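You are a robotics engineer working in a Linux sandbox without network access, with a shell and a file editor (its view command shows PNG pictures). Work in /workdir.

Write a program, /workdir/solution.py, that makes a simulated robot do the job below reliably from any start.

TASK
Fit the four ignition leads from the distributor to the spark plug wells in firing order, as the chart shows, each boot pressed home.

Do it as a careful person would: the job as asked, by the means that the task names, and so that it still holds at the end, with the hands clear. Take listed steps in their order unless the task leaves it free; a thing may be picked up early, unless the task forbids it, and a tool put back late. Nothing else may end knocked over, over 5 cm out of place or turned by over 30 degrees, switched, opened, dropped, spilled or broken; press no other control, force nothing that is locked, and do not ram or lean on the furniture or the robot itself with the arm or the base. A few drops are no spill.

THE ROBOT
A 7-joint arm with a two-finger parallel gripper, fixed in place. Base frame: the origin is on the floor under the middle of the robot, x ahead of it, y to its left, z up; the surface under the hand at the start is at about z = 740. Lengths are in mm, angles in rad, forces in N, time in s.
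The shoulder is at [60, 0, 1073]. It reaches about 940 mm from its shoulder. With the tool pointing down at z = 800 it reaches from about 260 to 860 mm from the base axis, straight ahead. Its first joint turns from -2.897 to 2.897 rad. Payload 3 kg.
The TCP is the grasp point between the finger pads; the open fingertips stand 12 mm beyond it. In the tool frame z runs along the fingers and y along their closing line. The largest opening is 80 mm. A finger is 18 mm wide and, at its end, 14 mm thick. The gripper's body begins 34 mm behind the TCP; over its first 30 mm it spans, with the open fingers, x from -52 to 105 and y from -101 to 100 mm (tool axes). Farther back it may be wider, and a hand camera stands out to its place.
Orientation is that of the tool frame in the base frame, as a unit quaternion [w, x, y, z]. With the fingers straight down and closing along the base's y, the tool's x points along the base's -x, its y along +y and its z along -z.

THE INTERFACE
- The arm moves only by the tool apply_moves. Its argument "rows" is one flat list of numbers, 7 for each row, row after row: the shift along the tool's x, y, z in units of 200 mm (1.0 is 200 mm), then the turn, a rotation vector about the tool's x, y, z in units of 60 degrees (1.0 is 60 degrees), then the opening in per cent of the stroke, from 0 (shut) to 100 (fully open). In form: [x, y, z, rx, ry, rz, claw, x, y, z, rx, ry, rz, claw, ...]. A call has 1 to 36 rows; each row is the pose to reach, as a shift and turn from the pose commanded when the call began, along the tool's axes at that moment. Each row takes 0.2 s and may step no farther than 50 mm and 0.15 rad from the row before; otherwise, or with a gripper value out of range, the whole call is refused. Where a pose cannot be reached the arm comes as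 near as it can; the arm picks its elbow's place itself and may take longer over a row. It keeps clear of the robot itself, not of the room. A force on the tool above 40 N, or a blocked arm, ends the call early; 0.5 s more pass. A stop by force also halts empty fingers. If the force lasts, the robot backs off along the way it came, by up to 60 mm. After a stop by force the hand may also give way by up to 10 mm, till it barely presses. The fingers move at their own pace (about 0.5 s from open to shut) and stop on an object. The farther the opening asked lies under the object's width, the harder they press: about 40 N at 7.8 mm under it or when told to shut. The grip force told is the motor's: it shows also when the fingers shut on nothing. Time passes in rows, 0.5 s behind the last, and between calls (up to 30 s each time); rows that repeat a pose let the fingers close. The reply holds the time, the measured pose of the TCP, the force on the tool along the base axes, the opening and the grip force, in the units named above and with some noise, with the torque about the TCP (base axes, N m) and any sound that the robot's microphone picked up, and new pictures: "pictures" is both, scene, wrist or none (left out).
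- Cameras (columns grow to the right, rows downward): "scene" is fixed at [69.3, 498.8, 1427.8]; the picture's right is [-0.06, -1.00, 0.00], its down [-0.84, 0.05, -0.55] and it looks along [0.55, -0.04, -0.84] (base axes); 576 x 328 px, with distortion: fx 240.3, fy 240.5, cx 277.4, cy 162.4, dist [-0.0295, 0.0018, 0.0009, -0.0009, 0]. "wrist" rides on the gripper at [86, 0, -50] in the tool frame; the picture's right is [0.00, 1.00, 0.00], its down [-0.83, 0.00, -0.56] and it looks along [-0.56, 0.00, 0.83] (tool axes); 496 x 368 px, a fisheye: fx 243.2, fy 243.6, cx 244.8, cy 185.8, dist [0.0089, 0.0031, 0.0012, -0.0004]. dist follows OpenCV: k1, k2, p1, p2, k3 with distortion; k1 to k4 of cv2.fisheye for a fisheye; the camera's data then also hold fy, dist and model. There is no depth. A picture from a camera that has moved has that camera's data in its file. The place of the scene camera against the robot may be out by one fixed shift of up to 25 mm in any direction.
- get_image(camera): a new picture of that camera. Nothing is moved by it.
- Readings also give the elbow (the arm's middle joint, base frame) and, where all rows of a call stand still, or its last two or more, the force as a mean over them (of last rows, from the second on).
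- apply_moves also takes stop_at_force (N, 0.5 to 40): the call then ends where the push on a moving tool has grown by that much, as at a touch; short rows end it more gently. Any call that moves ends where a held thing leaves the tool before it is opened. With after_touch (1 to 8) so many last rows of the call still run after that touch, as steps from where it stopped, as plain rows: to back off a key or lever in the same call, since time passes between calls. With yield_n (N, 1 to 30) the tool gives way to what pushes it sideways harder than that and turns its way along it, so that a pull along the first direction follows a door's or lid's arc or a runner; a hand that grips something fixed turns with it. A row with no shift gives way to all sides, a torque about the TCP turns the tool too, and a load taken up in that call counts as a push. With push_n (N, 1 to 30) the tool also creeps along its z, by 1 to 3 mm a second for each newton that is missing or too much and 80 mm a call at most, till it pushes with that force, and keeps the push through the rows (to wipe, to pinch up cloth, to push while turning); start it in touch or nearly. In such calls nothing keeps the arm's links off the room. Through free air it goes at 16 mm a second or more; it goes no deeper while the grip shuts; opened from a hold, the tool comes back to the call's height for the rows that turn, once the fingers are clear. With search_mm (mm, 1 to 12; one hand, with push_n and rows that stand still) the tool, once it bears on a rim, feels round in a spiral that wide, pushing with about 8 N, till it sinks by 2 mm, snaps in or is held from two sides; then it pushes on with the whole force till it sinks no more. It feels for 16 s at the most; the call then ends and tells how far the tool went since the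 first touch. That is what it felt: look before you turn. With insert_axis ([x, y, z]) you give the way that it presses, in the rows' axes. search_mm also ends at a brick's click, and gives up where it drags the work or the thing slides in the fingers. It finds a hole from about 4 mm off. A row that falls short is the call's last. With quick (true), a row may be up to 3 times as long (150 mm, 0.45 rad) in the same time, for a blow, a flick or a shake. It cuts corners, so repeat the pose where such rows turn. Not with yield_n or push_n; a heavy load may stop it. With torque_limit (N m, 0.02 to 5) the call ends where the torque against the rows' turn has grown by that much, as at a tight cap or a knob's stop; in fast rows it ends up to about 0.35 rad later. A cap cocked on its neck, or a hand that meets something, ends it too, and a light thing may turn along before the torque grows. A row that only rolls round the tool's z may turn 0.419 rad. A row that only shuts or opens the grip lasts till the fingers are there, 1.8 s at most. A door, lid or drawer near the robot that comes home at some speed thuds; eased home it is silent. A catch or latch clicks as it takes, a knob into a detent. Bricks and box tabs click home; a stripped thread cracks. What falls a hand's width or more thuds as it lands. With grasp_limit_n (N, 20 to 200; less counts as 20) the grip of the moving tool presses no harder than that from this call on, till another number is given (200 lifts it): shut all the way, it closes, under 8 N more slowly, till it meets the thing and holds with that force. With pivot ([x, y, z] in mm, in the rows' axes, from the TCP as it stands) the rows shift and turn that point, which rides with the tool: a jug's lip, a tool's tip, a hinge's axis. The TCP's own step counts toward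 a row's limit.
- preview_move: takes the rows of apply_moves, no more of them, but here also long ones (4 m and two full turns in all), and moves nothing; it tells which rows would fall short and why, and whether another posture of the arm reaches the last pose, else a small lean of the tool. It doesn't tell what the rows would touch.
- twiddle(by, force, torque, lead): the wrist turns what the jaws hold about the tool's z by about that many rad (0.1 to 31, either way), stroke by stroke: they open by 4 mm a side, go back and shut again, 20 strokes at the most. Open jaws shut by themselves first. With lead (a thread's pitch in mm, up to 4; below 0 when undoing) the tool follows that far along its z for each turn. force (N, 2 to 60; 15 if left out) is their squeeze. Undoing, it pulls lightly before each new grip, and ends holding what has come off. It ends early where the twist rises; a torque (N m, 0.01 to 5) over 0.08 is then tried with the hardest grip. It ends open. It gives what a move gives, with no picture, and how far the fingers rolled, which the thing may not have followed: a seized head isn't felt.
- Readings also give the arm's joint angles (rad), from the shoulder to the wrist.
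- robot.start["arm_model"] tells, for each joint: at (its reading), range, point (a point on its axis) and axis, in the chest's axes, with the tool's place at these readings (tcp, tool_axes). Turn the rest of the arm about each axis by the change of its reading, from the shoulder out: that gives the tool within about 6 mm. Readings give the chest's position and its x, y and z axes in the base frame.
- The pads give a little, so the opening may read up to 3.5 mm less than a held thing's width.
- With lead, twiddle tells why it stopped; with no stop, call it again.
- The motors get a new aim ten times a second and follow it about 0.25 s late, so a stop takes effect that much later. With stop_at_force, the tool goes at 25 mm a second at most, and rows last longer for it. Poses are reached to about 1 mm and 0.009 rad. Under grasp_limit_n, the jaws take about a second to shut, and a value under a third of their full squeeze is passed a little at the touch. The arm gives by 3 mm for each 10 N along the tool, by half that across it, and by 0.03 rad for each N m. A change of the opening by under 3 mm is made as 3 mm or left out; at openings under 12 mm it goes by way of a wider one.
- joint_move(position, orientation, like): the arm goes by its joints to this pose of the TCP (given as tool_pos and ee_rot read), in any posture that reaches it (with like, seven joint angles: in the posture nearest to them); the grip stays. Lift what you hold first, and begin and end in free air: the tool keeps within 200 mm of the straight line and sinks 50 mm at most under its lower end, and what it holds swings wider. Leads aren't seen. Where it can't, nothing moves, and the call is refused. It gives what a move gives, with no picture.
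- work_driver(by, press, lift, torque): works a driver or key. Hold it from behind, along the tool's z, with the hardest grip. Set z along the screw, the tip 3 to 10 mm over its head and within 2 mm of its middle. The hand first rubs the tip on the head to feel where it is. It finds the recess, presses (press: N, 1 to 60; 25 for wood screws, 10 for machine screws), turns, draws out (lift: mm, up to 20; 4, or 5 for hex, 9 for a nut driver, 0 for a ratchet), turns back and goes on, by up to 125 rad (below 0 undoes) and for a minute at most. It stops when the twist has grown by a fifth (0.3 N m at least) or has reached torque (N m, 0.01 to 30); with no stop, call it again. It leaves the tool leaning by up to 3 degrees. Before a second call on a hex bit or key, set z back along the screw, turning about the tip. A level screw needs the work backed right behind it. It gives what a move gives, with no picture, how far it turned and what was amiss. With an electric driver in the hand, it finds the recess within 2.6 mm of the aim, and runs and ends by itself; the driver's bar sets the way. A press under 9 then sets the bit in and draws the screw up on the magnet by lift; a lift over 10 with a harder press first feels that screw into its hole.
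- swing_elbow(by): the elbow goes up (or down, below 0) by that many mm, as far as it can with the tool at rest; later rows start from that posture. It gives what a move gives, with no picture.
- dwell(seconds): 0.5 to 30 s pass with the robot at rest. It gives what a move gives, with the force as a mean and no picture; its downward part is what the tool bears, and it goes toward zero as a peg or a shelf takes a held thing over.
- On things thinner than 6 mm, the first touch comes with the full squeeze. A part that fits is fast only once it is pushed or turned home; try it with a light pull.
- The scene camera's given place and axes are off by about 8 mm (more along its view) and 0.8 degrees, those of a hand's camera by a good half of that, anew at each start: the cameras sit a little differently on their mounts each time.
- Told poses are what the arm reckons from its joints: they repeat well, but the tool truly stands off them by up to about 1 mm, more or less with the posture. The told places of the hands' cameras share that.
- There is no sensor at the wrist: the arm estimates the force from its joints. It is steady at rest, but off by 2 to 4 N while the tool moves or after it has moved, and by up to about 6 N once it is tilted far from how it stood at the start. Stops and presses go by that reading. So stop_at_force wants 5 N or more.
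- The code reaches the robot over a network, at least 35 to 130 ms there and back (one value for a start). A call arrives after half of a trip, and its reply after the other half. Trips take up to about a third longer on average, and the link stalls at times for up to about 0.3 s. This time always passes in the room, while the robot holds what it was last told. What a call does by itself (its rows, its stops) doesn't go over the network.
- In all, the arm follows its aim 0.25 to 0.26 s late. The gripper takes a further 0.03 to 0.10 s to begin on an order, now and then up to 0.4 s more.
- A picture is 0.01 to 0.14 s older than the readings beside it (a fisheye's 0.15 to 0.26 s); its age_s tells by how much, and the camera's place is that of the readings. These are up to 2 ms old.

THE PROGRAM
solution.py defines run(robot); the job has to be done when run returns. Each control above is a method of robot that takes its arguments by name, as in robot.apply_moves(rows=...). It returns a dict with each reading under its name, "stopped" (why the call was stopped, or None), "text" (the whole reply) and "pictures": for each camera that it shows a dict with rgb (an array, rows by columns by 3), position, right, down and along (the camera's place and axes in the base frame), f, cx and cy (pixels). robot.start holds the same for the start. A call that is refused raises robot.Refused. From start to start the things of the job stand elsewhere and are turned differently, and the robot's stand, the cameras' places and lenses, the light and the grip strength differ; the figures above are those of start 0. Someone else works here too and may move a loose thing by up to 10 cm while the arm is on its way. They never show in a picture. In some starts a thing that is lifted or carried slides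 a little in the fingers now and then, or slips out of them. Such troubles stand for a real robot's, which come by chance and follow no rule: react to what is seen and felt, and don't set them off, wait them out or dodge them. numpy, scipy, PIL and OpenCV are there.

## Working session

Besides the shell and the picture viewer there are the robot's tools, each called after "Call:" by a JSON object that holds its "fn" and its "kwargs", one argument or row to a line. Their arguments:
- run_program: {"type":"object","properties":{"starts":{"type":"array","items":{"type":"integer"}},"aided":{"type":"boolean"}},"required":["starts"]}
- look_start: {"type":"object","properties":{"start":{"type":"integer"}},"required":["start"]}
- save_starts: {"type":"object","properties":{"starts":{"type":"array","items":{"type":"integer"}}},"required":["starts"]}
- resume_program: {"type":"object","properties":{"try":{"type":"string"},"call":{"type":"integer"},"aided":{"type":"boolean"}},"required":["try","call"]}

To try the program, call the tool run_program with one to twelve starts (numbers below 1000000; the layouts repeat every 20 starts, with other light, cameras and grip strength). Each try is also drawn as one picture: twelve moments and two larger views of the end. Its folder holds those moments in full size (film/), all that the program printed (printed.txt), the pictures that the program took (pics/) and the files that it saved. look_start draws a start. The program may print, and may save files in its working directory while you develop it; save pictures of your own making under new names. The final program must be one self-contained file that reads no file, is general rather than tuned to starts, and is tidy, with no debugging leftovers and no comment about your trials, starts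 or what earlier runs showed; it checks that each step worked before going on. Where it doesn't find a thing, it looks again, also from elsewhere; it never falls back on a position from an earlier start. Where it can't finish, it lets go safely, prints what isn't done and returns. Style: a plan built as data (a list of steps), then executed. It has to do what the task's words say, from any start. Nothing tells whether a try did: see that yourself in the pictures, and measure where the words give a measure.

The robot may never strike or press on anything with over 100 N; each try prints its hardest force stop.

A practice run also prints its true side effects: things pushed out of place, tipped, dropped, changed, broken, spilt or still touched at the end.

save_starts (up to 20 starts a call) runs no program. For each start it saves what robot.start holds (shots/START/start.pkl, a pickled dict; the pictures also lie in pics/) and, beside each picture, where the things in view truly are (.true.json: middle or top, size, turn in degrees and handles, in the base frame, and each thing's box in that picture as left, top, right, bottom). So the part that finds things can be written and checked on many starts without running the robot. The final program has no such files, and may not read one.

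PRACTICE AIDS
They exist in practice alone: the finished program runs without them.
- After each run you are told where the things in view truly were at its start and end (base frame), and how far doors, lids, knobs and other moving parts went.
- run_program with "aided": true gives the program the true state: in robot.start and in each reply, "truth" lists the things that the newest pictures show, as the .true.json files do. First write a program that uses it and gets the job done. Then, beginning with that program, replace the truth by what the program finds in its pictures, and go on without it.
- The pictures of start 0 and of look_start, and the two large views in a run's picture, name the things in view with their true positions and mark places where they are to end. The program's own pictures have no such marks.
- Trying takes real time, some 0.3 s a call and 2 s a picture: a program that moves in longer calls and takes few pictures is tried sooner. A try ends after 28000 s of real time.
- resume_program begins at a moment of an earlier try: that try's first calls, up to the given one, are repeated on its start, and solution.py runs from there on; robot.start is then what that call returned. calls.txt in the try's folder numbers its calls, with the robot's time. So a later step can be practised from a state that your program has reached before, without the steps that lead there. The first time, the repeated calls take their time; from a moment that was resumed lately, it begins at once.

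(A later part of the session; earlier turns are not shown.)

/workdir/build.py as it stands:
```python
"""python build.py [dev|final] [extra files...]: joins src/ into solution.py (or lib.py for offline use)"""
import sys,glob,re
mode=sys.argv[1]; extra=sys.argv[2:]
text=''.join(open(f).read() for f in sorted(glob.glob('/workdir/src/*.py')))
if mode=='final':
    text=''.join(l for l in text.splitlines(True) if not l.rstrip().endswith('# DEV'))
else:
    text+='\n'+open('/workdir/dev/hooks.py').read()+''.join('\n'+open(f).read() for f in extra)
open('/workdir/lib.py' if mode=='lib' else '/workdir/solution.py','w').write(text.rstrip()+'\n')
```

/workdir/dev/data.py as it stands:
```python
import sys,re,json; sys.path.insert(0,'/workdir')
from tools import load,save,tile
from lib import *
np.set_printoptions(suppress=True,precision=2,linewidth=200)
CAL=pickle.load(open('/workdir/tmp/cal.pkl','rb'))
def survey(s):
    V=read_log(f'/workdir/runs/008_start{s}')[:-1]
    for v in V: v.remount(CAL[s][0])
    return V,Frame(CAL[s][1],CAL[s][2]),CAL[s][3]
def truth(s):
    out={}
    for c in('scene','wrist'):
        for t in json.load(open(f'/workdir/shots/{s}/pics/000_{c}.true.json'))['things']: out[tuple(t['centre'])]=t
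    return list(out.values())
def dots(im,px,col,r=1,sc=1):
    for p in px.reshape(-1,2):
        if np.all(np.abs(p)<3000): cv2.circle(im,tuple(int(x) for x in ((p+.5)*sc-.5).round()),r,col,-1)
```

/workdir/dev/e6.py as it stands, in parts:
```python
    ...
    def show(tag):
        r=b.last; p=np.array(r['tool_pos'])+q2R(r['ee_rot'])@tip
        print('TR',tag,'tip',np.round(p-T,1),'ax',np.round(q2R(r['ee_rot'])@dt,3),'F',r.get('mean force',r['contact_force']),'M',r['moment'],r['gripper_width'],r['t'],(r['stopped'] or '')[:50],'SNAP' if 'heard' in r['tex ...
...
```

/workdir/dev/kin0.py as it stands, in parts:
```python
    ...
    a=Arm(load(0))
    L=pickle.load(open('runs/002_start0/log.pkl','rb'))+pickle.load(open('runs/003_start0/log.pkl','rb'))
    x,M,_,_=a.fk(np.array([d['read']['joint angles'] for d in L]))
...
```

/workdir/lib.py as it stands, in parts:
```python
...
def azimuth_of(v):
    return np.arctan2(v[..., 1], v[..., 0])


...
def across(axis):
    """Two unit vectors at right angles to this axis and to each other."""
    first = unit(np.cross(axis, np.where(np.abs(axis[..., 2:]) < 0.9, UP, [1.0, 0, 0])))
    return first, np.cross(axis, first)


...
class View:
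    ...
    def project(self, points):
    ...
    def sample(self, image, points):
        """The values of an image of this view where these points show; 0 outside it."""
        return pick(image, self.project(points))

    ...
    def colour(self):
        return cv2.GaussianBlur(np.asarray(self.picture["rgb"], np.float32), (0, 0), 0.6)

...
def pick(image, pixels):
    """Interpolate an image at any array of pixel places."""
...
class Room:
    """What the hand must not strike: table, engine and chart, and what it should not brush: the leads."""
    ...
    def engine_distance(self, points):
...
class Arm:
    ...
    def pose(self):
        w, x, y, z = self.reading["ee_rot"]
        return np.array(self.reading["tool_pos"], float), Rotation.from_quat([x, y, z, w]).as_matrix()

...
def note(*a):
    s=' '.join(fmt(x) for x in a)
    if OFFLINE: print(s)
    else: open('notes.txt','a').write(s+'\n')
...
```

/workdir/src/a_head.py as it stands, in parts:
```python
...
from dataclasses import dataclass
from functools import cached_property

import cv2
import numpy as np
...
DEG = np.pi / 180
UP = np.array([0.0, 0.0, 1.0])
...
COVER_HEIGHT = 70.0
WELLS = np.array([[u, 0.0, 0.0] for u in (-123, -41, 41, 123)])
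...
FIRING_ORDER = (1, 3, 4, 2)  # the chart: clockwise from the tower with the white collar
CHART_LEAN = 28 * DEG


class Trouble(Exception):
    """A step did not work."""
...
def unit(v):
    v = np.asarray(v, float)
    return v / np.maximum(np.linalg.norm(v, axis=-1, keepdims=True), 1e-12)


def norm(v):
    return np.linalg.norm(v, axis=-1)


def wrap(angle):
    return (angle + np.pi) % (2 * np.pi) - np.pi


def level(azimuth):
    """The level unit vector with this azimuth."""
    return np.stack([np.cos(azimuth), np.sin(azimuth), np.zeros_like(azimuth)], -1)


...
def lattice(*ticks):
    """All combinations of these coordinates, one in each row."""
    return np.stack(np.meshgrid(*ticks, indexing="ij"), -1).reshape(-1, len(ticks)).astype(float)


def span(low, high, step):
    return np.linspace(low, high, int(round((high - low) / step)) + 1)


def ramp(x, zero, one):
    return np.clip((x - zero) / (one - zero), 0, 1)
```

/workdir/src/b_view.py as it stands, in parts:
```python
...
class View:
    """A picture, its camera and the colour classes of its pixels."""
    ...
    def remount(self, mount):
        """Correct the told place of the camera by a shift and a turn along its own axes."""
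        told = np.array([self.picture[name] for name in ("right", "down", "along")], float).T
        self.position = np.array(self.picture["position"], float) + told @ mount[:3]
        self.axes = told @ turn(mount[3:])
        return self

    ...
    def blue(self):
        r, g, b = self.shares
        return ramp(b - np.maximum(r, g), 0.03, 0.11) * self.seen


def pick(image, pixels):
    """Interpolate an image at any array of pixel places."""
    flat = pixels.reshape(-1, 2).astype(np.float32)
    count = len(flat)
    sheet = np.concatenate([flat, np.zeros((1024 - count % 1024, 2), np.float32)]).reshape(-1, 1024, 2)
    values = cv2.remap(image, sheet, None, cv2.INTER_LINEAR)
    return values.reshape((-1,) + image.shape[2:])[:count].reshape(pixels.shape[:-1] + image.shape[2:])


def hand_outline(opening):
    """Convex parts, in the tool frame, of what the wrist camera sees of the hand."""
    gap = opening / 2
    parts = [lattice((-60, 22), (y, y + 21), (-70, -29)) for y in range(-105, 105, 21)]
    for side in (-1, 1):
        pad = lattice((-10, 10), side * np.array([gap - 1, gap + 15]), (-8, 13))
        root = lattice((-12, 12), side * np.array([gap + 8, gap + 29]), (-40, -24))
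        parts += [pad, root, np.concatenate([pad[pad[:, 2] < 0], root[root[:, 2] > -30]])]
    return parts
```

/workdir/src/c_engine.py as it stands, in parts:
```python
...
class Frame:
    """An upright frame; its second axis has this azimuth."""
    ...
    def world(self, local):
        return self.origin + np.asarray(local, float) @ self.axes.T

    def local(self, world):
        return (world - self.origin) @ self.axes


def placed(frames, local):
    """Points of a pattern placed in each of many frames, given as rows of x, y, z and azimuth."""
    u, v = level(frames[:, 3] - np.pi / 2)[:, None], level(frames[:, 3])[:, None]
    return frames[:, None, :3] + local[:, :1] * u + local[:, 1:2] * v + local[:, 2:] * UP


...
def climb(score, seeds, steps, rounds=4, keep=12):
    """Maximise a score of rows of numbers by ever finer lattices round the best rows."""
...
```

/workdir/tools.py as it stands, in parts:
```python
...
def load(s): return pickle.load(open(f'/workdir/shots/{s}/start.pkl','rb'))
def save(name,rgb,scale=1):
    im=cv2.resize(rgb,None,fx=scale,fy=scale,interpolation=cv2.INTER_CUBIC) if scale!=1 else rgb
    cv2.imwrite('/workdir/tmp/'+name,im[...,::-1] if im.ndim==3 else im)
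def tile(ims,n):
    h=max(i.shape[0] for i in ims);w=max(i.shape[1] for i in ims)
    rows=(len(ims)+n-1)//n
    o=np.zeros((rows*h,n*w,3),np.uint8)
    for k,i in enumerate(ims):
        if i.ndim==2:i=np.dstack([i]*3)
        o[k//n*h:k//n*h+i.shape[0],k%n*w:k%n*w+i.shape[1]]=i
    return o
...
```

View /workdir/tmp/a.png

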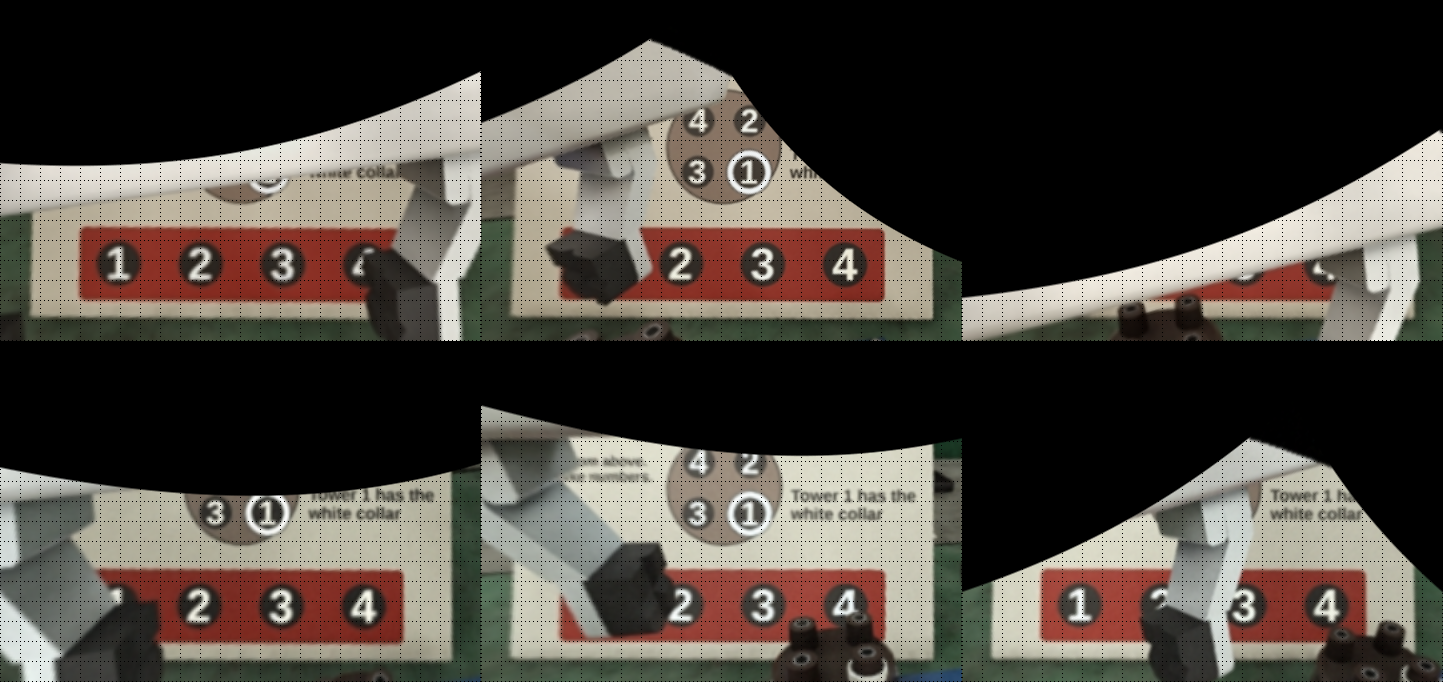

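```bash
cd /workdir && cat >> src/c_engine.py <<'EOF'

def on_chart(points):
    """Points given across and up the chart's face, in the frame at the middle of its lower edge."""
    return points @ np.array([[1, 0, 0], [0, np.sin(CHART_LEAN), np.cos(CHART_LEAN)]])


def spot_chart(views, engine):
    """The frame of the chart that stands behind the engine, found by its red strip."""
    strip = on_chart(np.concatenate([lattice(span(-154, 154, 22), (27, 84)), lattice((-154, -82, 0, 82, 154), [56])]))
    around = on_chart(np.concatenate([lattice(span(-154, 154, 22), (12, 99)),
                                      lattice([-169, *WELLS[:, 0], 169], (44, 68))]))

    def score(frames):
        return np.mean([view.sample(2 * view.red - view.seen, placed(frames, pattern)).mean(1) * sign
                        for view in views for pattern, sign in ((strip, 1), (around, -1))], 0)

    seeds = lattice(span(-300, 300, 25), span(140, 400, 13), [-COVER_HEIGHT], span(-40, 40, 8) * DEG)
    seeds = np.column_stack([engine.world(seeds[:, :3]), engine.azimuth + seeds[:, 3]])
    rows, scores = climb(score, seeds, (10, 10, 0, 4 * DEG))
    note("chart", engine.local(rows[0, :3]), wrap(rows[0, 3] - engine.azimuth) / DEG, scores[0])  # DEV
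    if scores[0] < 0.15:
        raise Trouble("the chart is not in sight")
    return Frame(rows[0, :3], rows[0, 3])


def read_chart(views, chart):
    """The cylinders' numbers round the chart's distributor, clockwise from 1.

    The figures on the drawn cap are compared with the figures 1 to 4 on the drawn cover.
    """
    disc = lattice(span(-1, 1, 0.1), span(-1, 1, 0.1))
    disc = disc[norm(disc) <= 1]

    def glyphs(view, centres, radius):
        points = chart.world(on_chart(centres[:, None] + radius * disc))
        grey = view.sample(view.colour[..., 1], points)
        return unit(grey - grey.mean(1, keepdims=True)) * (view.sample(view.seen, points).min() > 0.99)

    figures = unit([sum(glyphs(view, np.array([[u, 56]]), 19.5)[0] for view in views) for u in WELLS[:, 0]])
    shifts = lattice(span(-5, 5, 1), span(-5, 5, 1))
    likeness = np.array([np.max([(glyphs(view, centre + shifts, 14) @ figures.T).max(0) for view in views], 0)
                         for centre in CHART_TOWERS])
    ranked = sorted(permutations(range(4)), key=lambda order: -likeness[range(4), order].sum())
    best, second = (likeness[range(4), order] for order in ranked[:2])
    note("read", ranked[0], best, second)  # DEV
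    if best.min() < 0.6 or best.sum() - second.sum() < 0.15:
        raise Trouble("the chart can't be read")
    return [int(number) + 1 for number in np.roll(ranked[0], -ranked[0].index(0))]


def collared_tower(views, towers):
    """The index of the tower with the white collar."""
    collar = 11.2 * level(span(0, 345, 15) * DEG) - 14 * UP
    brightness = np.median([view.sample(view.colour.min(-1) * view.seen, towers[:, None] + collar).mean(1)
                            for view in views], 0)
    note("collar", brightness)  # DEV
    if brightness.max() < 1.25 * np.sort(brightness)[-2]:
        raise Trouble("no tower shows a white collar")
    return int(brightness.argmax())

EOF
python - <<'EOF'
import re
p='/workdir/src/a_head.py'; t=open(p).read()
t=re.sub(r'FIRING_ORDER.*\n','',t)
t=t.replace('CHART_LEAN = 28 * DEG\n','CHART_LEAN = 28 * DEG\nCHART_TOWERS = np.array([[26, 148], [-26, 148], [-26, 200], [26, 200]])  # across and up its face, clockwise\n')
t=t.replace('from functools import cached_property\n','from functools import cached_property\nfrom itertools import permutations\n')
open(p,'w').write(t)
EOF
python build.py lib; cat > dev/t5.py <<'EOF'
from data import *
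for s in range(10):
    V,f,S=survey(s); t=time.time()
    try:
        c=spot_chart(V,f); print(s,collared_tower(V,S[4:]),time.time()-t); print(read_chart(V,c))
    except Trouble as e: print(e)
for s in range(10):
    V,f,S=survey(s)
    B=[t for t in truth(s) if 'boot' in t['name']]
    c=np.array([t['centre'] for t in B]); d=np.array([-level((t['yaw']+90)*DEG) for t in B]); isd=np.array(['dist' in t['name'] for t in B])
    o=f'{s} '
    for name,P in[('boot',c-5*d),('cable',c-40*d),('pin',(c+18*d)[isd]),('table',c+50*d),('plate',f.world(lattice((-120,120),(120,150),[-61]))),('cap',f.world([[0,118,9]])),('ring',S[:4]+[12.5,0,0])]:
        a=np.concatenate([v.sample(v.colour,P)[(v.sample(v.seen,P)>.99)&(norm(P-v.position)<340)] for v in V]); o+=f' {name}{np.median(a,0).astype(int)}'
    print(o)
EOF
python dev/t5.py
```

```text
chart [-87.9 229.2 -70. ] 2.00 0.56
collar [101.3  28.3  26.7  24.9]
0 0 0.7878036499023438
read (0, 2, 1, 3) [0.96 0.96 0.   0.  ] [0.96 0.96 0.   0.  ]
the chart can't be read
chart [-72.1 267.3 -70. ] 4.50 0.46
collar [101.4  26.9  24.3  26.8]
1 0 0.57015061378479
read (0, 1, 2, 3) [0. 0. 0. 0.] [0. 0. 0. 0.]
the chart can't be read
chart [-91.3 216.8 -70. ] 7.50 0.57
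collar [101.7  26.2  30.1  25.9]
2 0 0.7641758918762207
read (0, 1, 2, 3) [0.92 0.   0.   0.  ] [0.92 0.   0.   0.  ]
the chart can't be read
chart [ 32.3 225.7 -70. ] -12.50 0.55
collar [108.2  30.8  24.   24.2]
3 0 0.5316376686096191
read (0, 2, 1, 3) [0.95 0.99 0.   0.  ] [0.95 0.99 0.   0.  ]
the chart can't be read
chart [-97.1 195.2 -70. ] 5.50 0.69
collar [129.5  38.5  32.1  32.6]
4 0 0.4972560405731201
read (0, 2, 1, 3) [0.97 0.97 0.   0.  ] [0.97 0.97 0.   0.  ]
the chart can't be read
chart [ 44.7 246.4 -70. ] 5.50 0.50
collar [115.   33.2  31.9  28.5]
5 0 0.6296103000640869
read (0, 2, 1, 3) [0.88 0.96 0.   0.  ] [0.88 0.96 0.   0.  ]
the chart can't be read
chart [ 93.7 233.5 -70. ] 6.00 0.44
collar [101.4  30.6  34.1  31.3]
6 0 0.7779355049133301
read (0, 2, 1, 3) [0.   0.98 0.   0.  ] [0.   0.98 0.   0.  ]
the chart can't be read
chart [-73.2 199.7 -70. ] 5.50 0.55
collar [111.1  27.7  27.4  30.4]
7 0 0.7740399837493896
read (0, 2, 1, 3) [0.96 0.95 0.   0.  ] [0.96 0.95 0.   0.  ]
the chart can't be read
chart [-106.2  228.3  -70. ] -10.50 0.52
collar [115.9  32.4  33.9  32.8]
8 0 0.7825784683227539
read (0, 2, 1, 3) [0.96 0.98 0.   0.  ] [0.96 0.98 0.   0.  ]
the chart can't be read
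chart [-32.1 227.5 -70. ] 5.50 0.55
collar [100.8  22.8  23.8  20.8]
9 0 0.6898245811462402
read (0, 2, 1, 3) [0.96 0.99 0.   0.  ] [0.96 0.99 0.   0.  ]
the chart can't be read
0  boot[45 42 40] cable[ 44  78 143] pin[195 160  67] table[66 81 63] plate[ 56  79 109] cap[54 46 38] ring[140 128 117]
1  boot[51 47 43] cable[ 46  87 146] pin[204 172  87] table[74 86 62] plate[ 60  79 100] cap[49 41 33] ring[141 128 111]
2  boot[60 55 51] cable[ 55 100 170] pin[213 172  76] table[89 98 78] plate[ 58  79 102] cap[61 50 42] ring[156 139 124]
3  boot[50 47 44] cable[ 43  81 145] pin[217 185  86] table[72 85 65] plate[47 64 86] cap[54 47 40] ring[139 128 114]
4  boot[60 58 55] cable[ 66 110 190] pin[207 180  89] table[ 86 105  83] plate[ 59  84 110] cap[62 52 45] ring[158 146 133]
5  boot[51 47 44] cable[ 52  94 166] pin[217 180  84] table[73 88 66] plate[ 60  85 117] cap[61 48 39] ring[164 150 134]
6  boot[56 52 51] cable[ 51  92 164] pin[214 184  86] table[ 84 101  79] plate[ 62  85 114] cap[63 51 43] ring[158 147 135]
7  boot[52 50 47] cable[ 46  80 146] pin[193 169  78] table[76 93 71] plate[ 61  86 114] cap[59 50 42] ring[153 146 133]
8  boot[53 54 52] cable[ 60 105 182] pin[210 185  85] table[ 82 101  79] plate[ 52  78 108] cap[52 46 39] ring[148 139 126]
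9  boot[48 45 44] cable[ 44  78 144] pin[201 168  75] table[67 82 64] plate[48 66 91] cap[45 35 30] ring[137 125 115]
```

```bash
cd /workdir && python - <<'EOF'
p='/workdir/src/b_view.py'; t=open(p).read()
t=t.replace('''        return ramp(b - np.maximum(r, g), 0.03, 0.11) * self.seen
''','''        return ramp(b - np.maximum(r, g), 0.03, 0.11) * self.seen

    @cached_property
    def green(self):
        r, g, b = self.shares
        return ramp(g - (r + b) / 2, 0.02, 0.04) * ramp(g - np.maximum(r, b), -0.03, 0) * self.seen

    @cached_property
    def cable(self):
        r, g, b = self.shares
        return ramp(b - np.maximum(r, g), 0.09, 0.19) * self.seen

    @cached_property
    def brass(self):
        r, g, b = self.shares
        return ramp(g - b, 0.08, 0.15) * ramp(r - g, -0.02, 0.03) * ramp(r - g, 0.36, 0.26) * self.seen

    @cached_property
    def rubber(self):
        r, g, b = self.shares
        grey = ramp(np.abs(g - (r + b) / 2), 0.055, 0.025) * ramp(np.abs(r - b - 0.04), 0.14, 0.07)
        return grey * ramp(self.colour.max(-1), 115, 80) * self.seen
''')
open(p,'w').write(t)
EOF
python build.py lib; cat >> dev/data.py <<'EOF'
def old(run):
    out=[]
    for d in pickle.load(open(f'/workdir/runs/{run}/log.pkl','rb')):
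        if d['cam']=='wrist':
            r=d['read']; q=r['ee_rot']; v=View(d,(np.array(r['tool_pos']),Rotation.from_quat([*q[1:],q[0]]).as_matrix()),r['gripper_width']).remount(CAL[0][0]); v.tag=d['tag']; out.append(v)
    return out
def classes(v):
    return np.clip(v.rubber[...,None]*[255,255,255]+v.cable[...,None]*[0,80,255]+v.brass[...,None]*[255,200,0]+v.green[...,None]*[0,70,0]+(1-v.seen)[...,None]*[70,0,70],0,255).astype(np.uint8)
EOF
cat > dev/t6.py <<'EOF'
from data import *
O=old('005_start0'); O4=old('004_start0')
vs=[survey(1)[0][6],survey(6)[0][9],survey(7)[0][3],O[3],O[4],O[9],O[11],O4[4]]
save('a.png',tile([x for v in vs for x in(v.picture['rgb'],classes(v))],4))
EOF
python dev/t6.py
```

```text
(no output)
```

View /workdir/tmp/a.png

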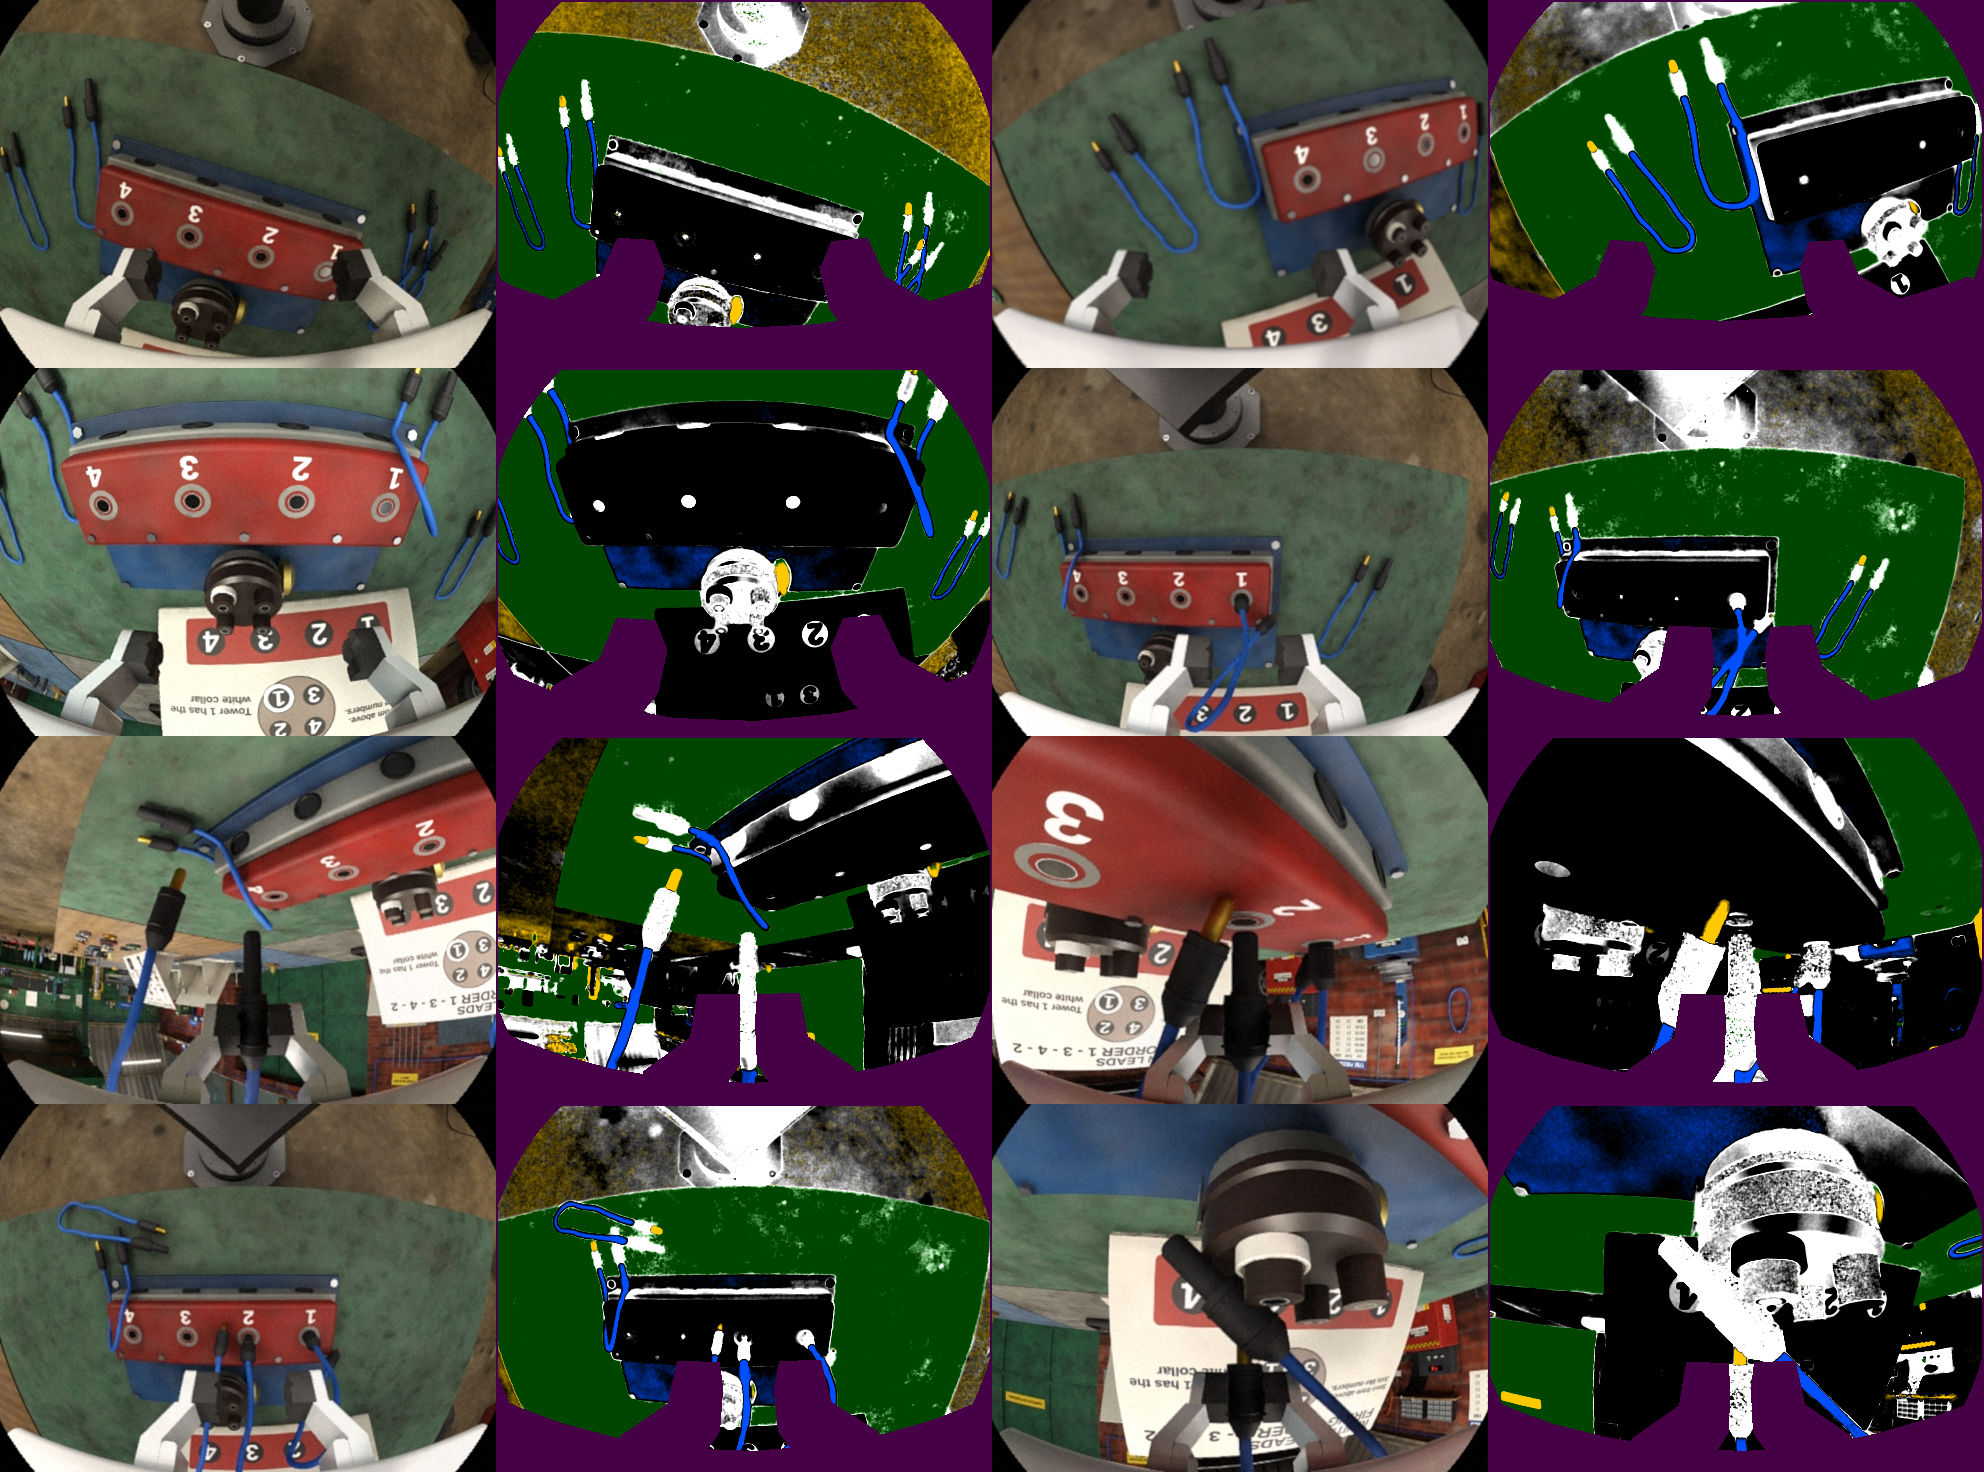

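```bash
cd /workdir && sed -i 's|(r + b) / 2), 0.055, 0.025)|(r + b) / 2), 0.048, 0.018)|' src/b_view.py && cat > dev/t7.py <<'EOF'
from data import *
O=old('002_start0'); v=[v for v in O if v.tag=='boot1'][0]
ims=[]
for c,off in(([476,47,749.5],3),([490,3,748],9.5)):
    d=-level(9*DEG); o=np.array(c)+off*d; n=np.cross(UP,d)
    g=lattice(span(-15,15,1/14),span(-50,35,1/14)).reshape(421,-1,2)
    im=np.clip(v.sample(v.picture['rgb'].astype(np.float32),o+g[...,:1]*n+g[...,1:]*d)*2.3,0,255).astype(np.uint8); im[::70,::4]=255; im[::4,::70]=255; ims.append(im)
save('a.png',tile(ims,1))
EOF
python build.py lib; python dev/t7.py
```

```text
(no output)
```

View /workdir/tmp/a.png

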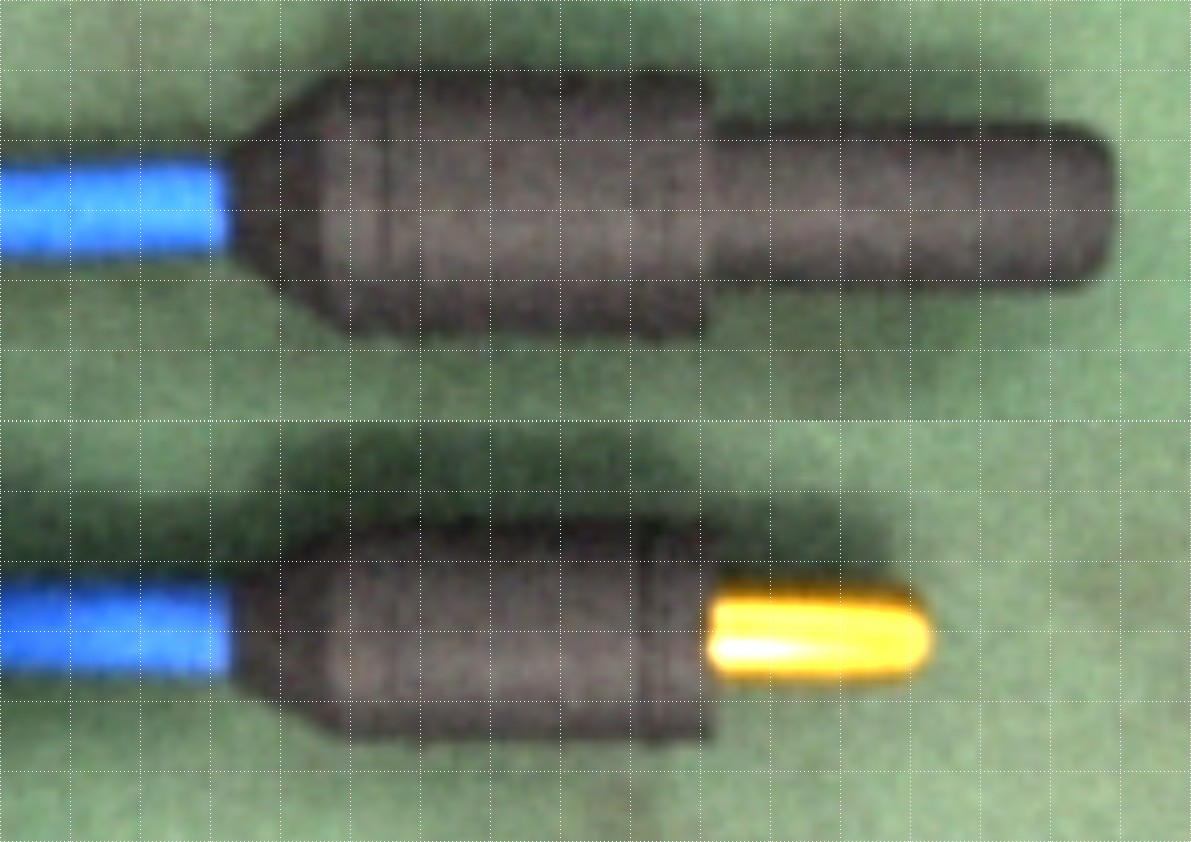

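```bash
cd /workdir && cat > src/d_leads.py <<'EOF'

# ---------------------------------------------------------------- finding the leads

BOOT_BACK = 34.0  # from a boot's shoulder back to where the cable leaves it
CABLE_RADIUS = 3.5
CABLE_LENGTH = 320.0
TRACE_STEP = 8.0


@dataclass(frozen=True)
class Kind:
    name: str
    radius: float
    tip_radius: float
    tip_length: float
    tip_colour: str


PLUG = Kind("plug boot", 9.5, 6.0, 28.0, "rubber")
PIN = Kind("distributor boot", 8.0, 3.25, 15.0, "brass")


@dataclass(eq=False)
class Boot:
    """A boot by the middle of its shoulder and the direction of its tip."""
    kind: Kind
    shoulder: np.ndarray
    axis: np.ndarray

    def at(self, along):
        return self.shoulder + np.multiply.outer(along, self.axis)

    @property
    def tip(self):
        return self.at(self.kind.tip_length)

    @property
    def tail(self):
        return self.at(-BOOT_BACK)

    @property
    def row(self):
        return np.concatenate([self.at(-12), self.axis])

    def balls(self):
        body, tip = span(-27, -3, 6), span(4, self.kind.tip_length - 4, 6)
        radii = np.repeat([self.kind.radius, self.kind.tip_radius], [len(body), len(tip)])
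        return np.column_stack([self.at(np.concatenate([body, tip])), radii])

    def into(self, pose):
        return Boot(self.kind, (self.shoulder - pose[0]) @ pose[1], self.axis @ pose[1])

    def out_of(self, pose):
        return Boot(self.kind, pose[0] + pose[1] @ self.shoulder, pose[1] @ self.axis)


def boot_of(kind, row):
    return Boot(kind, row[:3] + 12 * unit(row[3:]), unit(row[3:]))


def directions(count):
    """Unit vectors spread evenly over the sphere."""
    height = 1 - (2 * np.arange(count) + 1) / count
    return np.sqrt(1 - height ** 2)[:, None] * level(2.39996 * np.arange(count)) + height[:, None] * UP


class Sight:
    """Several views of the room as it stands, and what they show together."""

    def __init__(self, views, engine):
        self.views, self.engine = views, engine

    def trust(self, view, points):
        """How much a view tells about these points: nothing if they are hidden, less from afar."""
        eye = self.engine.local(view.position)
        ray = self.engine.local(points) - eye + 1e-6
        weight = view.sample(view.seen, points) * np.minimum(1, 300 / norm(ray)) ** 2
        for box in (((-158, -45, -80), (158, 45, -2)), ((-33, 85, -80), (33, 151, 9))):
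            near, far = np.sort((np.array(box).reshape(2, *[1] * (ray.ndim - 1), 3) - eye) / ray, 0)
            weight = weight * (np.maximum(near.max(-1), 0) > np.minimum(far.min(-1), 1))
        return weight

    def vote(self, colour, points, doubt=0.3):
        """The share of the views that show this colour class at each point."""
        weights = [self.trust(view, points) for view in self.views]
        votes = sum(w * view.sample(getattr(view, colour), points) for view, w in zip(self.views, weights))
        return votes / (sum(weights) + doubt)

    def boot_match(self, kind, rows):
        """How well (up to 1) a boot shows in each of these poses, given as its middle and axis."""
        axis = unit(rows[:, 3:])
        shoulder = rows[:, :3] + 12 * axis
        radius, length = kind.radius, kind.tip_length
        terms = (("rubber", lattice((-25, -14, -4), (-0.6 * radius, 0.6 * radius)), 0.27),
                 (kind.tip_colour, lattice(length * np.array([0.35, 0.6, 0.82]), [0]), 0.25),
                 ("cable", lattice((-38, -44), [0]), 0.25),
                 ("rubber", np.concatenate([lattice((-20, -7), (-radius - 4, radius + 4)),
                                            lattice([length / 2], (-kind.tip_radius - 5, kind.tip_radius + 5)),
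                                            lattice([length + 5], (-2, 2))]), -0.23))
        total, weights = 0, 0.25
        for view in self.views:
            side = np.cross(axis, unit(shoulder - view.position))
            weight = self.trust(view, rows[:, :3]) * ramp(norm(side), 0.15, 0.7)
            for colour, pattern, share in terms:
                points = shoulder[:, None] + pattern[:, :1] * axis[:, None] + pattern[:, 1:] * unit(side)[:, None]
                total = total + weight * share * view.sample(2 * getattr(view, colour) - view.seen, points).mean(1)
            weights = weights + weight
        return total / weights

    def search(self, kind, seeds, keep=8):
        """The boots that the best of these seed poses lead to, each with its score, the best first."""
        random = np.random.default_rng(0)
        rows = seeds[np.argsort(-self.boot_match(kind, seeds))[:keep]]
        for size in np.geomspace(4, 0.7, 7):
            moves = random.normal(size=(60, 6)) * np.repeat([size, size / 22], 3) * (np.arange(60) > 0)[:, None]
            tried = rows[:, None] + moves
            values = self.boot_match(kind, tried.reshape(-1, 6)).reshape(len(rows), -1)
            rows, scores = tried[np.arange(len(rows)), values.argmax(1)], values.max(1)
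        return [(boot_of(kind, rows[index]), scores[index]) for index in np.argsort(-scores)]

    def boots_among(self, places, kinds=(PLUG, PIN)):
        """All boots whose middle lies at one of these places."""
        places = places[self.vote("rubber", places) > 0.55]
        axes = directions(160)
        seeds = np.hstack([np.repeat(places, len(axes), 0), np.tile(axes, (len(places), 1))])
        seeds = seeds[self.vote("cable", seeds[:, :3] - 28 * seeds[:, 3:]) > 0.4]
        found = []
        for kind in kinds if len(seeds) else ():
            scores = self.boot_match(kind, seeds)
            while scores.max() > 0.3:
                near = norm(seeds[:, :3] - seeds[scores.argmax(), :3]) < 17
                found.append(self.search(kind, seeds[near], keep=3)[0])
                scores[near] = 0
        boots = []
        for boot, score in sorted(found, key=lambda pair: -pair[1]):
            if score > 0.5 and all(norm(boot.at(-12) - other.balls()[:, :3]).min() > 12 for other in boots):
                boots.append(boot)
                note("    found", boot.kind.name, self.engine.local(boot.shoulder), boot.axis @ self.engine.axes, score)  # DEV
        return [self.refine(boot) for boot in boots]

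    def refine(self, boot, stiffness=None):
        """Fit a boot's outline to the edges in the views; stiffness holds it to its pose so far."""
        stiffness = 0.25 * np.eye(6) if stiffness is None else stiffness

        def moved(x):
            return boot_of(boot.kind, boot.row + x / [1, 1, 1, 25, 25, 25])

        def misfit(x):
            errors = [weight * np.sum((view.project(outline(moved(x), view)[0]) - pixels) * normals, 1)
                      for view, pixels, normals, weight in edges]
            return np.concatenate(errors + [stiffness @ x])

        x = np.zeros(6)
        for reach in (2.6, 1.8, 1.3):
            edges = []
            for view in self.views:
                points, outward, usable = outline(moved(x), view)
                pixels, normals, strength = nearest_edges(view, points, outward, reach)
                edges.append((view, pixels, normals, usable * strength * (self.trust(view, points) > 0.3)))
            x = least_squares(misfit, x, loss="soft_l1", f_scale=0.4).x
        return moved(x)

    def trace(self, boot, other=None):
        """Follow the cable from a boot, toward its other boot if that is known; gives its centre line."""
        bends = np.concatenate([[[0, 0]]] + [size * level(span(0, 315, 45) * DEG + size)[:, :2] for size in (0.17, 0.4)])
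        lines, headings, scores = boot.tail[None, None], -boot.axis[None], np.zeros(1)
        for remaining in span(CABLE_LENGTH - TRACE_STEP, 0, -TRACE_STEP):
            first, second = across(headings)
            tried = unit(headings[:, None] + bends[:, :1] * first[:, None] + bends[:, 1:] * second[:, None])
            points = lines[:, -1:] + TRACE_STEP * tried
            gains = self.vote("ridge", points, doubt=0.8) - 0.5 * norm(bends) ** 2
            gains -= ramp(self.engine.local(points)[..., 2] + COVER_HEIGHT, 3, -2)
            if other is not None:
                lead_in = min(remaining, 12)
                gains -= np.maximum(norm(points - other.at(-BOOT_BACK - lead_in)) - remaining + lead_in - 8, 0) / 10
            totals = (scores[:, None] + gains).ravel()
            order = np.argsort(-totals)
            order = order[np.sort(np.unique(points.reshape(-1, 3)[order] // 2.5, axis=0, return_index=True)[1])][:120]
            lines = np.concatenate([lines[order // len(bends)], points.reshape(-1, 1, 3)[order]], 1)
            headings, scores = tried.reshape(-1, 3)[order], totals[order]
        return lines[0]


def outline(boot, view):
    """Points on a boot's outline in a view, the outward direction at each, and which of them can show."""
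    kind, axis = boot.kind, boot.axis
    toward = unit(view.position - boot.shoulder)
    side = unit(np.cross(axis, toward))
    front = np.cross(side, axis)
    facing, broadside = toward @ axis, toward @ front
    along = np.concatenate([np.linspace(-23, -3, 7), np.linspace(3, kind.tip_length - 4, 7), [-37]])
    radii = np.repeat([kind.radius, kind.tip_radius, CABLE_RADIUS], [7, 7, 1])[:, None]
    beyond = np.where(along > 0, along, -26 - along)
    behind_body = (along * facing < 0) & (radii[:, 0] < kind.radius)
    usable = ~behind_body | (beyond * broadside > kind.radius * abs(facing))
    end_on = unit(boot.tip - view.position) @ axis
    onward = axis * np.sqrt(1 - end_on ** 2) + front * end_on
    ends = [boot.at(kind.tip_length - 3) + (kind.tip_radius - 3) * np.sign(end_on) * front + 3 * onward,
            boot.tail + CABLE_RADIUS * front,
            boot.shoulder + (kind.tip_radius if facing > 0 else kind.radius) * front]
    end_use = [2.0 * (facing > -0.8), 2.0 * (-0.9 < facing < 0.6), 2.0 * (kind is PIN and abs(facing) < 0.8)]
    return (np.concatenate([boot.at(along) + radii * side, boot.at(along) - radii * side, ends]),
            np.array([side] * len(along) + [-side] * len(along) + [onward, onward, onward]),
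            np.concatenate([usable, usable, end_use]))


def nearest_edges(view, points, outward, reach):
    """The strongest edge within reach (mm) of each point, the normal in the picture, and its strength."""
    pixels = view.project(points)
    per_mm = view.project(points + outward) - pixels
    normals = unit(per_mm)
    width = np.maximum(reach * norm(per_mm), 1.5)[:, None] * span(-1, 1, 0.05)
    line = pixels[:, None] + width[..., None] * normals[:, None]
    contrast = norm(pick(view.opponent, line + 0.8 * normals[:, None]) - pick(view.opponent, line - 0.8 * normals[:, None]))
    best = contrast.argmax(1)
    inside = (best > 0) & (best < width.shape[1] - 1)
    return line[np.arange(len(line)), best], normals, inside * ramp(contrast.max(1), 5, 22)

EOF
python - <<'EOF'
p='/workdir/src/b_view.py'; t=open(p).read()
t=t.replace('''    @cached_property
    def brass(self):''','''    @cached_property
    def ridge(self):
        """Like cable, but highest along the middle of a thin stripe."""
        fine, wide = (cv2.GaussianBlur(self.cable, (0, 0), sigma) for sigma in (1.5, 9))
        return 1.4 * fine * (1 - 0.7 * wide)

    @cached_property
    def opponent(self):
        """Brightness and two colour differences, for finding edges."""
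        mix = np.array([[1 / 3, 1 / 3, 1 / 3], [-1.25, 2.5, -1.25], [0.8, 0, -0.8]], np.float32)
        return cv2.GaussianBlur(self.colour, (0, 0), 0.6) @ mix.T

    @cached_property
    def brass(self):''')
open(p,'w').write(t)
EOF
python build.py lib; cat > dev/t8.py <<'EOF'
from data import *
import lib
lib.note=lambda *a: SC.append(a[-1])
ims=[]
for s in range(10):
    V,f,S=survey(s); t=time.time(); si=Sight(V,f); SC=[]
    places=f.world(lattice(span(-620,620,5),span(-330,330,5),[-60])); places=places[Room(f).engine_distance(places)>0]
    B=si.boots_among(places); t1=time.time()
    T=[t for t in truth(s) if 'boot' in t['name']]; o=[]
    for b in B:
        c=b.at(-3 if b.kind is PLUG else -9.5); tt=min(T,key=lambda t:norm(c-t['centre']))
        o.append([*(c-tt['centre']-[0,0,.5*(b.kind is PLUG)]),wrap(azimuth_of(-b.axis)-(tt['yaw']+90)*DEG)/DEG,np.arcsin(b.axis[2])/DEG])
    o=np.array(o); o=o[norm(o[:,:3])<20]
    print(s,len(B),len(T),'maxerr',np.abs(o).max(0),'mean',o.mean(0),'score %.2f'%min(SC),'%.1fs'%(t1-t))
    lines=[si.trace(b) for b in B if b.kind is PLUG]
    print('    ends',[min(((l[-1]-b.tail) for b in B if b.kind is PIN),key=norm).round() for l in lines],np.array([l[:,2].max() for l in lines]),'%.1fs'%(time.time()-t1))
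    v=V[0]; im=cv2.resize(v.picture['rgb'],None,fx=2,fy=2)
    for l in lines: dots(im,v.project(l),(255,255,0),1,2)
    for b in B: dots(im,v.project(b.balls()[:,:3]),(255,0,255) if b.kind is PLUG else (0,255,255),1,2)
    if s in(0,1,6,7): ims.append(im[60:560])
save('a.png',tile(ims,2))
EOF
python dev/t8.py
```

```text
0 8 8 maxerr [0.76 0.88 1.41 0.66 5.33] mean [ 0.24 -0.38 -0.36 -0.19  1.38] score 0.79 4.5s
    ends [array([21., 12., -2.]), array([24.,  5., -0.]), array([21., 10., -3.]), array([15., 19., -2.])] [749.15 749.19 748.89 842.33] 2.4s
1 8 8 maxerr [0.97 1.   2.23 1.64 5.21] mean [-0.15 -0.26 -0.34 -0.09  1.29] score 0.71 3.2s
    ends [array([10., 22., -4.]), array([ 82.,   3., 157.]), array([118., -36., 217.]), array([ 6., 21., -1.])] [749.09 903.69 963.72 749.25] 1.9s
2 8 8 maxerr [0.69 1.   0.73 1.23 2.71] mean [ 0.07 -0.41  0.04 -0.01  0.75] score 0.81 4.0s
    ends [array([25., -0., -4.]), array([23.,  4., -4.]), array([22., 14., -3.]), array([-28.,  47.,  46.])] [764.08 749.6  749.77 793.14] 2.2s
3 8 8 maxerr [1.02 0.69 0.91 0.93 1.82] mean [ 0.14 -0.14  0.16 -0.23  0.71] score 0.70 3.3s
    ends [array([ 8., 20., -2.]), array([18., 10., -3.]), array([19., 13., -4.]), array([18.,  8., -4.])] [749.   751.35 749.33 749.3 ] 1.9s
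4 8 8 maxerr [1.37 0.89 1.85 1.61 3.22] mean [ 0.24 -0.19 -0.39  0.45  0.72] score 0.59 2.8s
    ends [array([27.,  5., -2.]), array([20., 15., -3.]), array([12., 19., -4.]), array([13., 15., -6.])] [748.71 747.48 749.11 749.46] 1.7s
5 8 8 maxerr [0.94 0.72 0.88 1.1  2.52] mean [-0.47 -0.03 -0.37 -0.03  1.1 ] score 0.67 3.5s
    ends [array([21., 15., -3.]), array([ 6., 22., -3.]), array([13., 12., -2.]), array([18., 12., -2.])] [749.8  748.6  748.58 748.07] 2.0s
6 8 8 maxerr [0.55 0.89 0.81 0.62 2.98] mean [-0.13  0.39 -0.12  0.21  0.78] score 0.82 4.0s
    ends [array([22.,  5., -3.]), array([24.,  0., -4.]), array([24., -1., -3.]), array([ 20., -10.,  -1.])] [748.88 767.47 749.77 749.29] 2.3s
7 8 8 maxerr [1.35 0.92 1.07 0.61 3.81] mean [ 0.95  0.18 -0.31 -0.18  0.96] score 0.64 3.8s
    ends [array([ 8., 21., -2.]), array([20., 10., -3.]), array([25., 11.,  5.]), array([15., 17., -1.])] [748.25 750.05 847.3  749.49] 2.2s
8 8 8 maxerr [1.05 1.01 0.79 0.46 2.49] mean [-0.29 -0.43  0.32 -0.16  0.99] score 0.71 4.5s
    ends [array([21., 16., -4.]), array([23.,  4., -3.]), array([18., 18., -4.]), array([20.,  8., -3.])] [749.71 750.03 750.11 749.01] 2.2s
9 8 8 maxerr [1.04 0.63 0.99 0.63 1.81] mean [-0.48  0.01  0.09  0.06  0.68] score 0.83 4.1s
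    ends [array([22., -5., -3.]), array([ 22., -15.,  -3.]), array([25., -6., -3.]), array([ 13., -17.,  -2.])] [748.84 749.55 748.75 749.62] 2.2s
```

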